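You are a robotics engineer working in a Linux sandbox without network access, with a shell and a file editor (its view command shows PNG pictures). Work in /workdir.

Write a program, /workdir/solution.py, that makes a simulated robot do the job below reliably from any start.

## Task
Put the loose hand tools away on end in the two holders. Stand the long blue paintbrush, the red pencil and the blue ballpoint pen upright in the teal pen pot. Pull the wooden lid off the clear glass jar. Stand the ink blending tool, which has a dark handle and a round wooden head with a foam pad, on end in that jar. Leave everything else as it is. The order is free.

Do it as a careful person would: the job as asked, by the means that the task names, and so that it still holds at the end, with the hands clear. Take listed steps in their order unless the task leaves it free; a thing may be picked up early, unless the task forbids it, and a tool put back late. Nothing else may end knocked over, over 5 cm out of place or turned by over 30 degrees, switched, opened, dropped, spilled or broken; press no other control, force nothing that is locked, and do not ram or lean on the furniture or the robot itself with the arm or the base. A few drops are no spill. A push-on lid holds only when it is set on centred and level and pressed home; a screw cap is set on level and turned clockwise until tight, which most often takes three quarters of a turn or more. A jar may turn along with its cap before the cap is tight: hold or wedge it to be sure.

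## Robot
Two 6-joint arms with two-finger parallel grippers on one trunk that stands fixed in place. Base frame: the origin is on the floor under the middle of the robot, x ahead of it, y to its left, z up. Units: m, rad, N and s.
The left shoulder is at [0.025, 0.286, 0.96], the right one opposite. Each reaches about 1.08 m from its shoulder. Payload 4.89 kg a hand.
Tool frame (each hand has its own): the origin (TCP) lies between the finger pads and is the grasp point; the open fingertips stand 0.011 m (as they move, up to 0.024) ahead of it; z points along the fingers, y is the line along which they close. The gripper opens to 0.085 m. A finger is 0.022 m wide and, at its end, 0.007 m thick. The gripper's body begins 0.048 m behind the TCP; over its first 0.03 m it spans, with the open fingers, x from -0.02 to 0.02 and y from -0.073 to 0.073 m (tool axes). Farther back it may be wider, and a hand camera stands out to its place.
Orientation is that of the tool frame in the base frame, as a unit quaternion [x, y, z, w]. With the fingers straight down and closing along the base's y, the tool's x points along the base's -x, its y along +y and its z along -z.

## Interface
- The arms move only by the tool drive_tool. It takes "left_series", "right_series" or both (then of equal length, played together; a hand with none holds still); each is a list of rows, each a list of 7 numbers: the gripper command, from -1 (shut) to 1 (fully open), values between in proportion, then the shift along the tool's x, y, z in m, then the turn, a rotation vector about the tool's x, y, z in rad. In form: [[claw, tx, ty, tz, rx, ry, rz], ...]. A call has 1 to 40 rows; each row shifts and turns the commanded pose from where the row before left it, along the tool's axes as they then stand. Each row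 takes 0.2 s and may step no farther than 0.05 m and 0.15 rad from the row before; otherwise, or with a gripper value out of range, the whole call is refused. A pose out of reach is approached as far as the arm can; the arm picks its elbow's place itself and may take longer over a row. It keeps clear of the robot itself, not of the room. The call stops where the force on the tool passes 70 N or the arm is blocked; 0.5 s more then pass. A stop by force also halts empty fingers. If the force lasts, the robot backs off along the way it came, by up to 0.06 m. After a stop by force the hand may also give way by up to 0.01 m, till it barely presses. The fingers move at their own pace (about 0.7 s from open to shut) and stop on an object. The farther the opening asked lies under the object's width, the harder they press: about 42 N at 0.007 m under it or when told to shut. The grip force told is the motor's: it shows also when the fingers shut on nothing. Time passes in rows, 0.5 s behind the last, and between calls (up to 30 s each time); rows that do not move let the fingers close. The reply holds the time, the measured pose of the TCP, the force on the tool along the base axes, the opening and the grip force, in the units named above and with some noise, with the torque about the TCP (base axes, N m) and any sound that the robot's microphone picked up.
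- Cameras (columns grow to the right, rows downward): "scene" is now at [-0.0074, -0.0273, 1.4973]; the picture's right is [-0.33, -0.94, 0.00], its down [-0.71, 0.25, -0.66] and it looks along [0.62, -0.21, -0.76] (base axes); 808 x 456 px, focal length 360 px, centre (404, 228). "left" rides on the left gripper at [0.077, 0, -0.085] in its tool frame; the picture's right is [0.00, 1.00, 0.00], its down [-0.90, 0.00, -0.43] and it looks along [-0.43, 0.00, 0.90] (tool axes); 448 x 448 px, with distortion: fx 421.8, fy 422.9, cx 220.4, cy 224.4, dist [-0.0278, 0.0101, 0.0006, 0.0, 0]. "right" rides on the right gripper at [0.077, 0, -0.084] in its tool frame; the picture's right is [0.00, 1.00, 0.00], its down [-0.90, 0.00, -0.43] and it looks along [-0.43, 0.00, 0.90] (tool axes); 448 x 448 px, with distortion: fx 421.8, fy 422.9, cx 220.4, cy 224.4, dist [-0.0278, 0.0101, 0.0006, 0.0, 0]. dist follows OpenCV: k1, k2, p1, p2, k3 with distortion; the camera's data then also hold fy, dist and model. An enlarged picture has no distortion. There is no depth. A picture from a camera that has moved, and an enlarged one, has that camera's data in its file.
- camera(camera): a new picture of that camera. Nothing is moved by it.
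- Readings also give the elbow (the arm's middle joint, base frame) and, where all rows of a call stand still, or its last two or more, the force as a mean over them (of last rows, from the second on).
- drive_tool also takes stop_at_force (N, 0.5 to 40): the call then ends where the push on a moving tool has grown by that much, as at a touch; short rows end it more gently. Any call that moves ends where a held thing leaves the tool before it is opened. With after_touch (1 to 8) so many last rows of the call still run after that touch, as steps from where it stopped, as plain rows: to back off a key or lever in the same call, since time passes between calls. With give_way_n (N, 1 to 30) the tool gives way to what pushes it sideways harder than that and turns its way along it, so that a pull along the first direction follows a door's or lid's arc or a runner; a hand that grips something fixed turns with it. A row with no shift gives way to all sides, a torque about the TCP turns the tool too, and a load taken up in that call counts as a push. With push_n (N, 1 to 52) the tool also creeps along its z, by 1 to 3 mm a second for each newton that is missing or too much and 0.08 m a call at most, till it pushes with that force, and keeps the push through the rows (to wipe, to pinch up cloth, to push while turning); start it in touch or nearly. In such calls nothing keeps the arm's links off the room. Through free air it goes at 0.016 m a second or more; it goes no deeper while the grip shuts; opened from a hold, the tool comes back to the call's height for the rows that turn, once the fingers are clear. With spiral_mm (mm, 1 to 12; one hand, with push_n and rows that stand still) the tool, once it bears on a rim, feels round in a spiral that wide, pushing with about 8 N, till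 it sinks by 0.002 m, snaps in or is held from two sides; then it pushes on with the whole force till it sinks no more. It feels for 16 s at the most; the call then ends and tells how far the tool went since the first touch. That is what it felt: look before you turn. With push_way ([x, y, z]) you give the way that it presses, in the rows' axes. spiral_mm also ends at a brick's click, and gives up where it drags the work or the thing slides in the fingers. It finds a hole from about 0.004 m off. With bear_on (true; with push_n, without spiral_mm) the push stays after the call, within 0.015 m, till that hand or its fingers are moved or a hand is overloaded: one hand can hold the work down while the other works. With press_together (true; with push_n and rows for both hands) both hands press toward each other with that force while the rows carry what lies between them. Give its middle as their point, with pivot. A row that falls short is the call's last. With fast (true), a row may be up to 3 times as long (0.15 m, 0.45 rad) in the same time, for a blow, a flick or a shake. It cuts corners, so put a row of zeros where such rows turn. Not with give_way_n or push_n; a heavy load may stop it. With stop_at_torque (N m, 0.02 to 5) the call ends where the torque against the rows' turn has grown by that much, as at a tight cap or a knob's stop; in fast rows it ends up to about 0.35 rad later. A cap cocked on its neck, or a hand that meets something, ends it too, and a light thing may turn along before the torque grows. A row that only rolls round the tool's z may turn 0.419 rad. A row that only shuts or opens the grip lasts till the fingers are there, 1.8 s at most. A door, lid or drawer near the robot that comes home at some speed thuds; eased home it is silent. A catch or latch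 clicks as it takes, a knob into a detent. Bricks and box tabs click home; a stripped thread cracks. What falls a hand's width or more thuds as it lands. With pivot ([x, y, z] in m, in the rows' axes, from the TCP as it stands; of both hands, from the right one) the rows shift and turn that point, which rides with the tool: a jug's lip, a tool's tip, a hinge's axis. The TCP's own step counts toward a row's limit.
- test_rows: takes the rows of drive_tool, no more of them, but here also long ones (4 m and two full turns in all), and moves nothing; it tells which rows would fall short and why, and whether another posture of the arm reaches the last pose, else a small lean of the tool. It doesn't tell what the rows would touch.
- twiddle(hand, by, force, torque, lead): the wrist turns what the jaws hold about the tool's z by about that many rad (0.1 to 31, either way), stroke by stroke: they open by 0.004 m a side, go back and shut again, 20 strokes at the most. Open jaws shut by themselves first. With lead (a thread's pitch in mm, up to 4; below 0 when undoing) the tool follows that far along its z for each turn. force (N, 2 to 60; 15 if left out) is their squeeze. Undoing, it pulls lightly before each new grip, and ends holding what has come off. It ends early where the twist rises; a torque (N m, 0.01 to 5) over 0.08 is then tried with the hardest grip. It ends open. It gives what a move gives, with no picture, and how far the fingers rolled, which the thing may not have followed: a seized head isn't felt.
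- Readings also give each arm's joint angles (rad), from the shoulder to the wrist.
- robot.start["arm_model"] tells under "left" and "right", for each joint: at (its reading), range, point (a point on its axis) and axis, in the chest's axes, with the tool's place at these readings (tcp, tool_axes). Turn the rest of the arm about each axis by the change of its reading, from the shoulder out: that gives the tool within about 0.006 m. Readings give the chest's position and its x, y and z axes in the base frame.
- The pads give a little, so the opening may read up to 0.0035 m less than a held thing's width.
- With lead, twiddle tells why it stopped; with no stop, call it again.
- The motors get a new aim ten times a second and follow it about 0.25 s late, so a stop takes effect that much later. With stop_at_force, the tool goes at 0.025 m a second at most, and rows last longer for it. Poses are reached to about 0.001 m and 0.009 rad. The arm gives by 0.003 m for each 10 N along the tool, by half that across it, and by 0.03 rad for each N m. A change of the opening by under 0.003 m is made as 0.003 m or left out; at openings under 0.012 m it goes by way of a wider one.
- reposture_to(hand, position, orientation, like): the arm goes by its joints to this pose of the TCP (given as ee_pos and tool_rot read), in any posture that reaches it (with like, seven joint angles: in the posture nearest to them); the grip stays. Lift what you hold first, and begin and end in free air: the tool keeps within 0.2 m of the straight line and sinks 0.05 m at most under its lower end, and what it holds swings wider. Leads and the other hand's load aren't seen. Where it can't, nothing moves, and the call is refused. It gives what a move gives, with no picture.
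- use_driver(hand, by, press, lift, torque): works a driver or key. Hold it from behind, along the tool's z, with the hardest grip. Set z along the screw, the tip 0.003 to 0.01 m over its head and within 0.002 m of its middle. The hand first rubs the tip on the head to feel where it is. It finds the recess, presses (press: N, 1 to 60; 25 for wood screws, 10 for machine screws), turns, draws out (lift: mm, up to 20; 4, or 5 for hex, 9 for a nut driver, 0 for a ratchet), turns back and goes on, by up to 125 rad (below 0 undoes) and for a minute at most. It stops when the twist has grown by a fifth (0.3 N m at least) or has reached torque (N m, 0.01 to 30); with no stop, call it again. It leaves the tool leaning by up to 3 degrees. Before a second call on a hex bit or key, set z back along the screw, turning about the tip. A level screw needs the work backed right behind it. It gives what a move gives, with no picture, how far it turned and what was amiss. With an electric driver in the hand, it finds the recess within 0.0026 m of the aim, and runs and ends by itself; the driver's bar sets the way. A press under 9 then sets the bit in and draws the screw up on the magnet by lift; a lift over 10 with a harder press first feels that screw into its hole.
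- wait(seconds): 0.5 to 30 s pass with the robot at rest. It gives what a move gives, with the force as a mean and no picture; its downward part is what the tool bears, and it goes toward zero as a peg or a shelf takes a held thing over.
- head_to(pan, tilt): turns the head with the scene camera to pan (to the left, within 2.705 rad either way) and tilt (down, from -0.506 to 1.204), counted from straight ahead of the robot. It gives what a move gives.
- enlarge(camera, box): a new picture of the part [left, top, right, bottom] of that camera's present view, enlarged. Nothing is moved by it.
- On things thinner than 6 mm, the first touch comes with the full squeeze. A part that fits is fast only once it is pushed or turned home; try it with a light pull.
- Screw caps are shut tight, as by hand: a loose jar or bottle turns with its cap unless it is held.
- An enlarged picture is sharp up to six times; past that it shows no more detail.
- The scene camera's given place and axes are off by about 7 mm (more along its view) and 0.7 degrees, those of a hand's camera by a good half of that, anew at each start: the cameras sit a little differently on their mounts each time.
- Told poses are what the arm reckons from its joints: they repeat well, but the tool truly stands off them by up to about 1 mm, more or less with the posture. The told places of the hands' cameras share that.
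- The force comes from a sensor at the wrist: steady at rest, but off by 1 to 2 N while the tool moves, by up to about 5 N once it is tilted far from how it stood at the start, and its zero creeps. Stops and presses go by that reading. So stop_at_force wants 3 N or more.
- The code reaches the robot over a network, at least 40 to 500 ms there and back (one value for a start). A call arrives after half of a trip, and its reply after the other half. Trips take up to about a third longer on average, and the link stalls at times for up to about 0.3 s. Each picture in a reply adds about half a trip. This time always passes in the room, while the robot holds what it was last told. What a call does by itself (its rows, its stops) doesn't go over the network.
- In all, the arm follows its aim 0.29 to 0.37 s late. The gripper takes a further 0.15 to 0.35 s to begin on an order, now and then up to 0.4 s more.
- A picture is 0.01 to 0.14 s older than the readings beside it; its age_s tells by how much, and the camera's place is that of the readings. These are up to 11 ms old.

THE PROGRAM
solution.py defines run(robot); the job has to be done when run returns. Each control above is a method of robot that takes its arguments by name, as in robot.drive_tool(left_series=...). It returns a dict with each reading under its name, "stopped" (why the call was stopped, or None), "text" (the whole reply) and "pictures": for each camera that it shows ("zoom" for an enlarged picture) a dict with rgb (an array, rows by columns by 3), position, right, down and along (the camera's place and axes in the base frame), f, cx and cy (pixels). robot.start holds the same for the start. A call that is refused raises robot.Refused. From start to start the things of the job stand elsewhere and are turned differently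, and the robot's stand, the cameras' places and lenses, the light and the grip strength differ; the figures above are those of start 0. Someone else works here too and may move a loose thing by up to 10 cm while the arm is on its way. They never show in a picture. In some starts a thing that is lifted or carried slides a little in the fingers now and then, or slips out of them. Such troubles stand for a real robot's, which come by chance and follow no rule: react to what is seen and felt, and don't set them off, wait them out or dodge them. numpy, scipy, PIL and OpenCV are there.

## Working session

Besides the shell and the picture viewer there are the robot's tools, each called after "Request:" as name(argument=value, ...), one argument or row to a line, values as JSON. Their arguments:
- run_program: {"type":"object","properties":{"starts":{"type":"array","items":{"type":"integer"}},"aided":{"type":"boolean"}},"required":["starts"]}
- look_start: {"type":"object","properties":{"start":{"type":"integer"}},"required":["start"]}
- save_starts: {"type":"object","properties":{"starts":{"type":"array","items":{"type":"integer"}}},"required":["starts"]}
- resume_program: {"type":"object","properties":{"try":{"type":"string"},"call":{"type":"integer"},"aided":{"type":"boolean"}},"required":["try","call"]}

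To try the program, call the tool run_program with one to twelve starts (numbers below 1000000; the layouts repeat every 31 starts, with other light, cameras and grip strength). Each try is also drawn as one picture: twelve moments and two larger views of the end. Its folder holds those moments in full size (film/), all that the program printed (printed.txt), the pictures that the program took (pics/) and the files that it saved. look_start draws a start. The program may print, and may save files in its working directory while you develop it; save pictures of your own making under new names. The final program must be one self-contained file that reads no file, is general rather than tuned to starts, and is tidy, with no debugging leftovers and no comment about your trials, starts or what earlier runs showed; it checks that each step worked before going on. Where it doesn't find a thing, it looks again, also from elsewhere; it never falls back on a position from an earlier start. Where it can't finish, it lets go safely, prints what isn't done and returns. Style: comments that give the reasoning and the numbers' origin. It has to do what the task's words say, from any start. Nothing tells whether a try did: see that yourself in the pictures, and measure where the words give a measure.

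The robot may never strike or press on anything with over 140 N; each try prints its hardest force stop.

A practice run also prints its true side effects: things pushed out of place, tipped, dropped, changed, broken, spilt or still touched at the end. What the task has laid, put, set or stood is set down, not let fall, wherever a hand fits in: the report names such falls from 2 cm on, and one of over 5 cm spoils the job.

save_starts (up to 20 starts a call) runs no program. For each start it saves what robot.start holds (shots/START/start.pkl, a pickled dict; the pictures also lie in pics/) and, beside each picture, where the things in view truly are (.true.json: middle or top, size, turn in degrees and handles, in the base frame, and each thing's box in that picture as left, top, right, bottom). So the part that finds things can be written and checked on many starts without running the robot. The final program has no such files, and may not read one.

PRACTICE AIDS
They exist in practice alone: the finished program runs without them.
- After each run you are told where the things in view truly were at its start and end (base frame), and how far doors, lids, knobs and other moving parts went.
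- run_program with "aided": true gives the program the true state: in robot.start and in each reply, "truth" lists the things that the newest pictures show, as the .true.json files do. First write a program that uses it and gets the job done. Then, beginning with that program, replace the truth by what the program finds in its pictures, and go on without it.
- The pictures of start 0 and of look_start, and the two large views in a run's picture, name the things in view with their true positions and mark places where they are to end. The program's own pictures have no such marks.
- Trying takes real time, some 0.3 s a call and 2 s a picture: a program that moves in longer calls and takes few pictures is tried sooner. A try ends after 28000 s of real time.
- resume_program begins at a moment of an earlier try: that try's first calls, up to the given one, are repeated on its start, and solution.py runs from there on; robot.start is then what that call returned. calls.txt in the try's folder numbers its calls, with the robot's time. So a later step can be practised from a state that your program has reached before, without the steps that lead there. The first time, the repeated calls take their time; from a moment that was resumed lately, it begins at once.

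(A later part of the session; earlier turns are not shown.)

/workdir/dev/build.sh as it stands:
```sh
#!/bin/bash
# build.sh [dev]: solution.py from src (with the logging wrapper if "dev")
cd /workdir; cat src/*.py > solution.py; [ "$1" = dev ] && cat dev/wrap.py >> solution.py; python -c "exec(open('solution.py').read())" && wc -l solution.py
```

```bash
cd /workdir && dev/build.sh && awk 'length>110{print FILENAME": "FNR}' solution.py; python - <<'E'
import ast,re,collections
s=open('/workdir/solution.py').read(); t=ast.parse(s)
words=collections.Counter(re.findall(r'[A-Za-z_]\w*',s))
names=[n.name for n in ast.walk(t) if isinstance(n,(ast.FunctionDef,ast.ClassDef))]+[x.id for n in t.body if isinstance(n,ast.Assign) for g in n.targets for x in ast.walk(g) if isinstance(x,ast.Name)]
print('unused:',[n for n in names if words[n]<2])
E
grep -c "^def run" solution.py; md5sum solution.py; cp -r src src_v13; cp solution.py solution_v13.py.bak; sed -n '/def open_jar/,/# ----- The tools/p' solution.py
```

```text
2331 solution.py
unused: []
1
ce3d1fb8c5668cc8d221fe1231ae5501  solution.py
    def open_jar(self):
        rig, room = self.rig, self.room
        self.eyes.inspect("jar")
        self.rig.park_both()
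        if room.jar_is_open():
            return
        plan = with_least_lift(self.planner.opening)
        if plan is None:
            raise Trouble("the hands cannot both get at the jar")
        top, side, way = plan.carry.hand, OTHER[plan.carry.hand], plan.carry.way
        empty = self.take_can(top, plan.carry.grip, "jar")
        if len(way) > 1:
            if self.jar_home is None:
                self.jar_home = room.cans["jar"].centre
            self.carry_jar(plan.carry)
        centre = room.cans["jar"].centre
        side_grip = shifted(plan.side, centre - way[-1])
        rig.asked[side] = FULL_OPENING
        rig.travel(side, backed(side_grip, SIDE_RUN))
        self.enclose(side, side_grip, 0.045, "jar")

        grip = rig.pose(top)
        self.eyes.lid_pulled = True
        rig.glide(top, shifted(grip, PULL * UP), 0.08)
        self.expect_grip(top, 2 * CAN_RADIUS, "lid")
        self.release(side, FULL_OPENING)
        rig.glide(side, backed(rig.pose(side), SIDE_RUN))
        # The lid weighs 0.5 N, and 3.3 N with the jar hanging from it.
        if empty[2] - rig.force(top)[2] > 1.9:
            raise Trouble("the lid did not come off")
        room.put_can("jar", centre)
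        rig.park(side)
        self.lay_lid(top, shifted(grip, -LID_DROP * UP), centre, way)

    def lay_lid(self, hand, grip, centre, way):
        """Lay the held lid down clear of the jar, of its old place and of the way between them.

        `grip` is the pose that the hand would have if the lid lay on the table at `centre`.
        """
        rig, half = self.rig, HEIGHT["lid"] / 2
        ring = to_local(grip, centre + half * UP + (CAN_RADIUS - half) * heading(circle(8)))
        rig.load[hand] = np.column_stack([ring, np.full(len(ring), half)])
        home = [] if self.jar_home is None else [self.jar_home]
        # The lid crosses at the height of the pull, above both cans. If one of them turns out to
        # have been moved, the lid's place is chosen anew.
        for _ in range(3):
            rest = self.planner.lid_rest(hand, grip, centre, home + way + [self.room.cans["jar"].centre])
            if rest is None:
                raise Trouble("there is no place for the lid")
            rig.travel(hand, shifted(rest, (LID_DROP + PULL) * UP), 0.5, low=True)
            with contextlib.suppress(Trouble):
                self.eyes.confirm(hand, rest)
                break
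        self.set_down(hand, rest, 0.012)
        self.expect_grip(hand, 2 * CAN_RADIUS, "lid")
        self.room.put_can("lid", to_base(rig.pose(hand), ring.mean(0)))
        self.release(hand, FULL_OPENING)
        rig.glide(hand, backed(rig.pose(hand), 0.05))

    def lid_in_the_way(self):
        """Whether the lid has fallen or been moved against a loose tool, or into the jar's place."""
        room = self.room
        if "lid" not in room.cans:
            return False
        centre, settled = room.cans["lid"].centre, [*room.cans, *room.inside("pot"), *room.inside("jar")]
        at_home = self.jar_home is not None and flat_distance(centre, self.jar_home) < 2 * CAN_RADIUS
        return at_home or room.things_gap(centre + 0.005 * UP, settled) < CAN_RADIUS + 0.005

    def move_lid(self):
        self.eyes.inspect("lid")
        self.rig.park_both()
        plan = self.planner.lid_grip()
        if plan is None:
            raise Trouble("no hand can take the lid")
        hand = plan[0]
        self.take_can(*plan, "lid")
        grip, centre = self.rig.pose(hand), self.room.cans.pop("lid").centre
        self.rig.glide(hand, shifted(grip, PULL * UP), 0.2)
        self.expect_grip(hand, 2 * CAN_RADIUS, "lid")
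        self.lay_lid(hand, grip, centre, [self.room.cans["jar"].centre])

    def return_jar(self):
        self.eyes.inspect("jar")
        self.rig.park_both()
        if flat_distance(self.room.cans["jar"].centre, self.jar_home) > 0.02:
            goal = self.planner.jar_place(self.jar_home)
            if goal is None:
                raise Trouble("something is in the jar's place")
            carry = with_least_lift(functools.partial(self.planner.jar_move, goal))
            if carry is None:
                raise Trouble("there is no way back for the jar")
            self.take_can(carry.hand, carry.grip, "jar")
            self.carry_jar(carry)
            self.release(carry.hand, FULL_OPENING)
            self.rig.glide(carry.hand, backed(self.rig.pose(carry.hand), 0.06))
        self.jar_home = None

    # ----- The tools
```

Request:
run_program(
  starts=[542,543,544,545,546,547,548,549,550,551,552,553],
)

```text
start 542: the program ran to its end; ended at 978 s after 432 calls; force stops 0; side effects: none; picture: runs/048_start542/film.png
truly, at the start (base frame, m): art brush middle [0.73, 0.073, 0.765], turned 113.0 degrees; teal pen pot middle [0.826, -0.096, 0.809], turned -81.0 degrees; pencil middle [0.685, -0.09, 0.764], turned 26.0 degrees; pen middle [0.668, -0.348, 0.765], turned -74.0 degrees; glass storage jar middle [0.808, -0.327, 0.807], turned -40.0 degrees; ink blending tool middle [0.744, 0.31, 0.775], turned -90.0 degrees; lid middle [0.808, -0.327, 0.857], turned -40.0 degrees
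truly, at the end (base frame, m): art brush middle [0.827, -0.134, 0.876], turned -87.0 degrees; teal pen pot middle [0.827, -0.099, 0.809], turned -83.0 degrees; pencil middle [0.796, -0.097, 0.849], turned 176.0 degrees; pen middle [0.827, -0.073, 0.834], turned -90.0 degrees; glass storage jar middle [0.807, -0.329, 0.807], turned -40.0 degrees; ink blending tool middle [0.812, -0.325, 0.805], turned -141.0 degrees; lid middle [0.646, 0.225, 0.773], turned -40.0 degrees
truly, parts that move: press crank turns from 0 (shut) to 360 (open) degrees: 0 at the start, 0 to 0 on the way, 0 at the end; bottom page margin turns from -150 (shut) to 150 (open) degrees: 0 at the start, 0 to 0 on the way, 0 at the end; lower page margin turns from -150 (shut) to 150 (open) degrees: -0 at the start, -0 to -0 on the way, -0 at the end; embossing folder lid turns from 0 (shut) to 78 (open) degrees: -0 at the start, -0 to -0 on the way, -0 at the end; press bed slides from 0 (shut) to 165 (open) mm: 0 at the start, 0 to 0 on the way, 0 at the end
The job is done.

start 543: the program ran to its end; ended at 965 s after 450 calls; force stops 0; side effects: none; picture: runs/048_start543/film.png
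truly, at the start (base frame, m): art brush middle [0.632, -0.003, 0.765], turned 54.0 degrees; teal pen pot middle [0.78, -0.255, 0.809], turned 154.0 degrees; pencil middle [0.826, -0.09, 0.764], turned -89.0 degrees; pen middle [0.638, -0.29, 0.765], turned -80.0 degrees; glass storage jar middle [0.695, -0.454, 0.807], turned -103.0 degrees; ink blending tool middle [0.744, 0.26, 0.775], turned -90.0 degrees; lid middle [0.695, -0.454, 0.857], turned -103.0 degrees
truly, at the end (base frame, m): art brush middle [0.78, -0.292, 0.875], turned -89.0 degrees; teal pen pot middle [0.78, -0.257, 0.809], turned 154.0 degrees; pencil middle [0.749, -0.256, 0.849], turned 176.0 degrees; pen middle [0.793, -0.233, 0.834], turned -117.0 degrees; glass storage jar middle [0.696, -0.455, 0.807], turned -103.0 degrees; ink blending tool middle [0.699, -0.46, 0.805], turned 129.0 degrees
truly, parts that move: embossing folder lid turns from 0 (shut) to 78 (open) degrees: -0 at the start, -0 to -0 on the way, -0 at the end; press bed slides from 0 (shut) to 165 (open) mm: 0 at the start, 0 to 0 on the way, 0 at the end; press crank turns from 0 (shut) to 360 (open) degrees: 0 at the start, 0 to 0 on the way, 0 at the end; bottom page margin turns from -150 (shut) to 150 (open) degrees: 0 at the start, 0 to 0 on the way, 0 at the end; lower page margin turns from -150 (shut) to 150 (open) degrees: -0 at the start, -0 to -0 on the way, -0 at the end
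Could not put the jar back in its place: the jar is not in the right hand
The job is done.

start 544: the program ran to its end; ended at 1161 s after 483 calls; force stops 0; side effects: none; picture: runs/048_start544/film.png
truly, at the start (base frame, m): art brush middle [0.856, 0.248, 0.765], turned 4.0 degrees; teal pen pot middle [0.824, -0.135, 0.809], turned -66.0 degrees; pencil middle [0.681, 0.006, 0.764], turned -135.0 degrees; pen middle [0.67, -0.165, 0.765], turned 63.0 degrees; glass storage jar middle [0.842, -0.453, 0.807], turned 44.0 degrees; ink blending tool middle [0.794, 0.31, 0.775], turned -90.0 degrees; lid middle [0.842, -0.453, 0.857], turned 44.0 degrees
truly, at the end (base frame, m): art brush middle [0.822, -0.174, 0.876], turned -86.0 degrees; teal pen pot middle [0.824, -0.139, 0.809], turned -65.0 degrees; pencil middle [0.854, -0.139, 0.849], turned -3.0 degrees; pen middle [0.824, -0.112, 0.834], turned -87.0 degrees; glass storage jar middle [0.841, -0.453, 0.807], turned 34.0 degrees; ink blending tool middle [0.837, -0.44, 0.805], turned -171.0 degrees; lid middle [0.692, -0.374, 0.773], turned 44.0 degrees
truly, parts that move: bottom page margin turns from -150 (shut) to 150 (open) degrees: 0 at the start, 0 to 0 on the way, 0 at the end; lower page margin turns from -150 (shut) to 150 (open) degrees: -0 at the start, -0 to -0 on the way, -0 at the end; embossing folder lid turns from 0 (shut) to 78 (open) degrees: -0 at the start, -0 to -0 on the way, -0 at the end; press bed slides from 0 (shut) to 165 (open) mm: 0 at the start, 0 to 0 on the way, 0 at the end; press crank turns from 0 (shut) to 360 (open) degrees: 0 at the start, 0 to 0 on the way, 0 at the end
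Could not put the jar back in its place: the jar is not in the right hand
Could not stand the paintbrush in the pot: the right arm was stopped: stopped in row 10 (right hand): the held thing left the tool; the commanded pose is now the measured one
The job is done.

start 545: the program ran to its end; ended at 1113 s after 507 calls; force stops 0; side effects: none; picture: runs/048_start545/film.png
truly, at the start (base frame, m): art brush middle [0.757, 0.112, 0.765], turned 95.0 degrees; teal pen pot middle [0.769, -0.139, 0.809], turned -82.0 degrees; pencil middle [0.672, 0.116, 0.764], turned -96.0 degrees; pen middle [0.75, -0.59, 0.765], turned -144.0 degrees; glass storage jar middle [0.797, -0.431, 0.807], turned -117.0 degrees; ink blending tool middle [0.744, 0.26, 0.775], turned -90.0 degrees; lid middle [0.797, -0.431, 0.857], turned -117.0 degrees
truly, at the end (base frame, m): art brush middle [0.768, -0.178, 0.876], turned -82.0 degrees; teal pen pot middle [0.768, -0.142, 0.809], turned -84.0 degrees; pencil middle [0.799, -0.141, 0.849], turned -2.0 degrees; pen middle [0.767, -0.115, 0.834], turned -85.0 degrees; glass storage jar middle [0.797, -0.432, 0.807], turned -118.0 degrees; ink blending tool middle [0.799, -0.434, 0.805], turned 115.0 degrees; lid middle [0.645, -0.36, 0.773], turned -111.0 degrees
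truly, parts that move: embossing folder lid turns from 0 (shut) to 78 (open) degrees: -0 at the start, -0 to -0 on the way, -0 at the end; press bed slides from 0 (shut) to 165 (open) mm: 0 at the start, 0 to 0 on the way, 0 at the end; press crank turns from 0 (shut) to 360 (open) degrees: 0 at the start, 0 to 0 on the way, 0 at the end; bottom page margin turns from -150 (shut) to 150 (open) degrees: 0 at the start, 0 to 0 on the way, 0 at the end; lower page margin turns from -150 (shut) to 150 (open) degrees: -0 at the start, -0 to -0 on the way, -0 at the end; leaf tape end turns from -70 (shut) to 70 (open) degrees: 0 at the start, 0 to 0 on the way, 0 at the end
Could not put the jar back in its place: the jar is not in the right hand
Could not stand the paintbrush in the pot: the right arm was stopped: stopped in row 6 (right hand): the held thing left the tool; the commanded pose is now the measured one
The job is done.

start 546: the program ran to its end; ended at 1037 s after 453 calls; force stops 0; side effects: none; picture: runs/048_start546/film.png
truly, at the start (base frame, m): art brush middle [0.853, 0.293, 0.765], turned -179.0 degrees; teal pen pot middle [0.872, 0.162, 0.809], turned -175.0 degrees; pencil middle [0.712, 0.053, 0.764], turned 98.0 degrees; pen middle [0.825, -0.514, 0.765], turned 58.0 degrees; glass storage jar middle [0.727, -0.183, 0.807], turned -105.0 degrees; ink blending tool middle [0.794, 0.36, 0.775], turned -90.0 degrees; lid middle [0.727, -0.183, 0.857], turned -105.0 degrees
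truly, at the end (base frame, m): art brush middle [0.872, 0.202, 0.875], turned 81.0 degrees; teal pen pot middle [0.871, 0.166, 0.809], turned -174.0 degrees; pencil middle [0.846, 0.15, 0.847], turned -155.0 degrees; pen middle [0.887, 0.144, 0.834], turned 121.0 degrees; glass storage jar middle [0.728, -0.182, 0.807], turned -105.0 degrees; ink blending tool middle [0.726, -0.18, 0.805], turned -171.0 degrees
truly, parts that move: press crank turns from 0 (shut) to 360 (open) degrees: 0 at the start, 0 to 0 on the way, 0 at the end; bottom page margin turns from -150 (shut) to 150 (open) degrees: 0 at the start, 0 to 0 on the way, 0 at the end; leaf tape end turns from -70 (shut) to 70 (open) degrees: 0 at the start, 0 to 0 on the way, 0 at the end; lower page margin turns from -150 (shut) to 150 (open) degrees: -0 at the start, -0 to -0 on the way, -0 at the end; embossing folder lid turns from 0 (shut) to 78 (open) degrees: -0 at the start, -0 to -0 on the way, -0 at the end; press bed slides from 0 (shut) to 165 (open) mm: 0 at the start, 0 to 0 on the way, 0 at the end; punch catch drawer slides from 0 (shut) to 100 (open) mm: 0 at the start, 0 to 0 on the way, 0 at the end
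Could not stand the paintbrush in the pot: the paintbrush is not where it was
Could not stand the paintbrush in the pot: the left arm was stopped: stopped in row 11 (left hand): the held thing left the tool; the commanded pose is now the measured one
The job is done.

start 547: the program ran to its end; ended at 1069 s after 470 calls; force stops 0; side effects: none; picture: runs/048_start547/film.png
truly, at the start (base frame, m): art brush middle [0.762, 0.06, 0.765], turned 82.0 degrees; teal pen pot middle [0.801, -0.121, 0.809], turned 144.0 degrees; pencil middle [0.637, 0.037, 0.764], turned -29.0 degrees; pen middle [0.634, -0.452, 0.765], turned -101.0 degrees; glass storage jar middle [0.727, -0.453, 0.807], turned -156.0 degrees; ink blending tool middle [0.744, 0.26, 0.775], turned -90.0 degrees; lid middle [0.727, -0.453, 0.857], turned -156.0 degrees
truly, at the end (base frame, m): art brush middle [0.802, -0.158, 0.875], turned -91.0 degrees; teal pen pot middle [0.802, -0.122, 0.809], turned 144.0 degrees; pencil middle [0.771, -0.122, 0.849], turned 178.0 degrees; pen middle [0.814, -0.098, 0.834], turned -113.0 degrees; glass storage jar middle [0.728, -0.453, 0.807], turned -160.0 degrees; ink blending tool middle [0.734, -0.461, 0.805], turned 129.0 degrees; lid middle [0.652, 0.209, 0.773], turned -76.0 degrees
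truly, parts that move: embossing folder lid turns from 0 (shut) to 78 (open) degrees: -0 at the start, -0 to -0 on the way, -0 at the end; press bed slides from 0 (shut) to 165 (open) mm: 0 at the start, 0 to 0 on the way, 0 at the end; press crank turns from 0 (shut) to 360 (open) degrees: 0 at the start, 0 to 0 on the way, 0 at the end; bottom page margin turns from -150 (shut) to 150 (open) degrees: 0 at the start, 0 to 0 on the way, 0 at the end; lower page margin turns from -150 (shut) to 150 (open) degrees: -0 at the start, -0 to -0 on the way, -0 at the end
Could not stand the paintbrush in the pot: the left arm was stopped: stopped in row 7 (left hand): the held thing left the tool; the commanded pose is now the measured one
The job is done.

start 548: the program ran to its end; ended at 1214 s after 588 calls; force stops 0; side effects: none; picture: runs/048_start548/film.png
truly, at the start (base frame, m): art brush middle [0.878, 0.114, 0.765], turned -89.0 degrees; teal pen pot middle [0.826, -0.061, 0.809], turned -173.0 degrees; pencil middle [0.784, 0.093, 0.764], turned -124.0 degrees; pen middle [0.865, -0.385, 0.765], turned 22.0 degrees; glass storage jar middle [0.814, -0.17, 0.807], turned -112.0 degrees; ink blending tool middle [0.844, 0.31, 0.775], turned -90.0 degrees
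truly, at the end (base frame, m): art brush middle [0.824, -0.1, 0.876], turned -87.0 degrees; teal pen pot middle [0.826, -0.065, 0.809], turned -171.0 degrees; pencil middle [1.035, -0.103, 0.766], turned -30.0 degrees; pen middle [0.824, -0.038, 0.834], turned -89.0 degrees; glass storage jar middle [0.816, -0.169, 0.807], turned -112.0 degrees; ink blending tool middle [0.82, -0.17, 0.805], turned 176.0 degrees; lid middle [0.749, -0.299, 0.773], turned -72.0 degrees
truly, parts that move: bottom page margin turns from -150 (shut) to 150 (open) degrees: 0 at the start, 0 to 0 on the way, 0 at the end; lower page margin turns from -150 (shut) to 150 (open) degrees: -0 at the start, -0 to -0 on the way, -0 at the end; embossing folder lid turns from 0 (shut) to 78 (open) degrees: -0 at the start, -0 to -0 on the way, -0 at the end; press bed slides from 0 (shut) to 165 (open) mm: 0 at the start, 0 to 0 on the way, 0 at the end; press crank turns from 0 (shut) to 360 (open) degrees: 0 at the start, 0 to 0 on the way, 0 at the end
Could not pull the lid off the jar: the lid did not come off
Could not stand the ink blending tool in the jar: the ink blending tool cannot be brought into the jar
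Could not stand the paintbrush in the pot: the left arm was stopped: stopped in row 6 (left hand): the held thing left the tool; the commanded pose is now the measured one
Could not stand the pencil in the pot: the left arm was stopped: stopped in row 6 (left hand): the held thing left the tool; the commanded pose is now the measured one
Could not stand the pencil in the pot: the right arm was stopped: stopped in row 24 (right hand): the held thing left the tool; the commanded pose is now the measured one
Could not stand the pencil in the pot: no hand can take the pencil
Could not stand the pencil in the pot: no hand can take the pencil
Could not stand the pencil in the pot: no hand can take the pencil
Could not stand the pencil in the pot: no hand can take the pencil
Could not stand the pencil in the pot: no hand can take the pencil
Not done: stand the pencil in the pot

start 549: the program ran to its end; ended at 1056 s after 484 calls; force stops 0; side effects: none; picture: runs/048_start549/film.png
truly, at the start (base frame, m): art brush middle [0.838, 0.201, 0.765], turned -7.0 degrees; teal pen pot middle [0.863, -0.15, 0.809], turned -146.0 degrees; pencil middle [0.673, -0.059, 0.764], turned -50.0 degrees; pen middle [0.668, -0.485, 0.765], turned -113.0 degrees; glass storage jar middle [0.689, -0.205, 0.807], turned -22.0 degrees; ink blending tool middle [0.794, 0.26, 0.775], turned -90.0 degrees; lid middle [0.689, -0.205, 0.857], turned -22.0 degrees
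truly, at the end (base frame, m): art brush middle [0.828, -0.153, 0.876], turned -174.0 degrees; teal pen pot middle [0.862, -0.155, 0.809], turned -146.0 degrees; pencil middle [0.878, -0.182, 0.849], turned -62.0 degrees; pen middle [0.875, -0.132, 0.834], turned -122.0 degrees; glass storage jar middle [0.688, -0.206, 0.807], turned -22.0 degrees; ink blending tool middle [0.691, -0.204, 0.805], turned 175.0 degrees
truly, parts that move: embossing folder lid turns from 0 (shut) to 78 (open) degrees: -0 at the start, -0 to -0 on the way, -0 at the end; press bed slides from 0 (shut) to 165 (open) mm: 0 at the start, 0 to 0 on the way, 0 at the end; press crank turns from 0 (shut) to 360 (open) degrees: 0 at the start, 0 to 0 on the way, 0 at the end; bottom page margin turns from -150 (shut) to 150 (open) degrees: 0 at the start, 0 to 0 on the way, 0 at the end; lower page margin turns from -150 (shut) to 150 (open) degrees: -0 at the start, -0 to -0 on the way, -0 at the end
The job is done.

start 550: the program ran to its end; ended at 874 s after 392 calls; force stops 0; side effects: none; picture: runs/048_start550/film.png
truly, at the start (base frame, m): art brush middle [0.81, 0.2, 0.765], turned 0.0 degrees; teal pen pot middle [0.775, -0.087, 0.809], turned 17.0 degrees; pencil middle [0.65, 0.302, 0.764], turned -96.0 degrees; pen middle [0.634, -0.496, 0.765], turned -155.0 degrees; glass storage jar middle [0.683, -0.326, 0.807], turned 107.0 degrees; ink blending tool middle [0.744, 0.26, 0.775], turned -90.0 degrees; lid middle [0.683, -0.326, 0.857], turned 107.0 degrees
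truly, at the end (base frame, m): art brush middle [0.775, -0.125, 0.876], turned -92.0 degrees; teal pen pot middle [0.775, -0.089, 0.809], turned 17.0 degrees; pencil middle [0.744, -0.088, 0.849], turned -178.0 degrees; pen middle [0.787, -0.065, 0.834], turned -117.0 degrees; glass storage jar middle [0.683, -0.327, 0.807], turned 106.0 degrees; ink blending tool middle [0.686, -0.328, 0.805], turned 145.0 degrees
truly, parts that move: embossing folder lid turns from 0 (shut) to 78 (open) degrees: -0 at the start, -0 to -0 on the way, -0 at the end; press bed slides from 0 (shut) to 165 (open) mm: 0 at the start, 0 to 0 on the way, 0 at the end; press crank turns from 0 (shut) to 360 (open) degrees: 0 at the start, 0 to 0 on the way, 0 at the end; bottom page margin turns from -150 (shut) to 150 (open) degrees: 0 at the start, 0 to 0 on the way, 0 at the end; lower page margin turns from -150 (shut) to 150 (open) degrees: -0 at the start, -0 to -0 on the way, -0 at the end
The job is done.

start 551: the program ran to its end; ended at 964 s after 463 calls; force stops 0; side effects: none; picture: runs/048_start551/film.png
truly, at the start (base frame, m): art brush middle [0.895, 0.114, 0.765], turned -95.0 degrees; teal pen pot middle [0.672, -0.017, 0.809], turned 20.0 degrees; pencil middle [0.701, 0.159, 0.764], turned -85.0 degrees; pen middle [0.762, -0.115, 0.765], turned 178.0 degrees; glass storage jar middle [0.868, -0.396, 0.807], turned -7.0 degrees; ink blending tool middle [0.794, 0.36, 0.775], turned -90.0 degrees; lid middle [0.868, -0.396, 0.857], turned -7.0 degrees
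truly, at the end (base frame, m): art brush middle [0.678, -0.053, 0.875], turned -72.0 degrees; teal pen pot middle [0.673, -0.018, 0.809], turned 19.0 degrees; pencil middle [0.642, -0.017, 0.848], turned -179.0 degrees; pen middle [0.685, 0.006, 0.834], turned -124.0 degrees; glass storage jar middle [0.866, -0.397, 0.807], turned -6.0 degrees; ink blending tool middle [0.869, -0.385, 0.805], turned -140.0 degrees
truly, parts that move: bottom page margin turns from -150 (shut) to 150 (open) degrees: 0 at the start, 0 to 0 on the way, 0 at the end; lower page margin turns from -150 (shut) to 150 (open) degrees: -0 at the start, -0 to -0 on the way, -0 at the end; embossing folder lid turns from 0 (shut) to 78 (open) degrees: -0 at the start, -0 to -0 on the way, -0 at the end; press bed slides from 0 (shut) to 165 (open) mm: 0 at the start, 0 to 0 on the way, 0 at the end; press crank turns from 0 (shut) to 360 (open) degrees: 0 at the start, 0 to 0 on the way, 0 at the end
Could not pull the lid off the jar: the right arm was stopped: stopped in row 21 (right hand): the held thing left the tool; the commanded pose is now the measured one
Could not stand the paintbrush in the pot: the right arm was stopped: stopped in row 7 (right hand): the held thing left the tool; the commanded pose is now the measured one
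The job is done.

start 552: the program ran to its end; ended at 962 s after 474 calls; force stops 0; side effects: none; picture: runs/048_start552/film.png
truly, at the start (base frame, m): art brush middle [0.793, 0.017, 0.765], turned 91.0 degrees; teal pen pot middle [0.679, -0.086, 0.809], turned 92.0 degrees; pencil middle [0.692, 0.028, 0.764], turned -27.0 degrees; pen middle [0.694, -0.252, 0.765], turned 137.0 degrees; glass storage jar middle [0.783, -0.466, 0.807], turned -34.0 degrees; ink blending tool middle [0.794, 0.31, 0.775], turned -90.0 degrees
truly, at the end (base frame, m): art brush middle [0.68, -0.124, 0.876], turned -97.0 degrees; teal pen pot middle [0.679, -0.088, 0.809], turned 90.0 degrees; pencil middle [0.649, -0.09, 0.849], turned 179.0 degrees; pen middle [0.678, -0.061, 0.834], turned -90.0 degrees; glass storage jar middle [0.78, -0.469, 0.807], turned -32.0 degrees; ink blending tool middle [0.783, -0.465, 0.805], turned -140.0 degrees; lid middle [0.693, -0.372, 0.773], turned -34.0 degrees
truly, parts that move: press crank turns from 0 (shut) to 360 (open) degrees: 0 at the start, 0 to 0 on the way, 0 at the end; embossing folder lid turns from 0 (shut) to 78 (open) degrees: -0 at the start, -0 to -0 on the way, -0 at the end; press bed slides from 0 (shut) to 165 (open) mm: 0 at the start, 0 to 0 on the way, 0 at the end; bottom page margin turns from -150 (shut) to 150 (open) degrees: 0 at the start, 0 to 0 on the way, 0 at the end; lower page margin turns from -150 (shut) to 150 (open) degrees: -0 at the start, -0 to -0 on the way, -0 at the end; punch catch drawer slides from 0 (shut) to 100 (open) mm: 0 at the start, 0 to 0 on the way, 0 at the end
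Could not put the jar back in its place: the right hand met something too soon on its way down
Could not stand the pen in the pot: the pen is not where it was
The job is done.

start 553: the program ran to its end; ended at 901 s after 398 calls; force stops 0; side effects: none; picture: runs/048_start553/film.png
truly, at the start (base frame, m): art brush middle [0.858, 0.17, 0.765], turned -117.0 degrees; teal pen pot middle [0.72, -0.081, 0.809], turned 40.0 degrees; pencil middle [0.688, 0.352, 0.764], turned 113.0 degrees; pen middle [0.732, -0.564, 0.765], turned 127.0 degrees; glass storage jar middle [0.79, -0.202, 0.807], turned -19.0 degrees; ink blending tool middle [0.794, 0.31, 0.775], turned -90.0 degrees; lid middle [0.79, -0.202, 0.857], turned -19.0 degrees
truly, at the end (base frame, m): art brush middle [0.721, -0.118, 0.875], turned -95.0 degrees; teal pen pot middle [0.72, -0.081, 0.809], turned 40.0 degrees; pencil middle [0.751, -0.082, 0.849], turned -8.0 degrees; pen middle [0.72, -0.054, 0.834], turned -94.0 degrees; glass storage jar middle [0.789, -0.201, 0.807], turned -18.0 degrees; ink blending tool middle [0.795, -0.197, 0.805], turned -125.0 degrees; lid middle [0.696, -0.332, 0.773], turned -19.0 degrees
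truly, parts that move: press crank turns from 0 (shut) to 360 (open) degrees: 0 at the start, 0 to 0 on the way, 0 at the end; embossing folder lid turns from 0 (shut) to 78 (open) degrees: -0 at the start, -0 to -0 on the way, -0 at the end; bottom page margin turns from -150 (shut) to 150 (open) degrees: 0 at the start, 0 to 0 on the way, 0 at the end; lower page margin turns from -150 (shut) to 150 (open) degrees: -0 at the start, -0 to -0 on the way, -0 at the end; press bed slides from 0 (shut) to 165 (open) mm: 0 at the start, 0 to 0 on the way, 0 at the end
The job is done.
```

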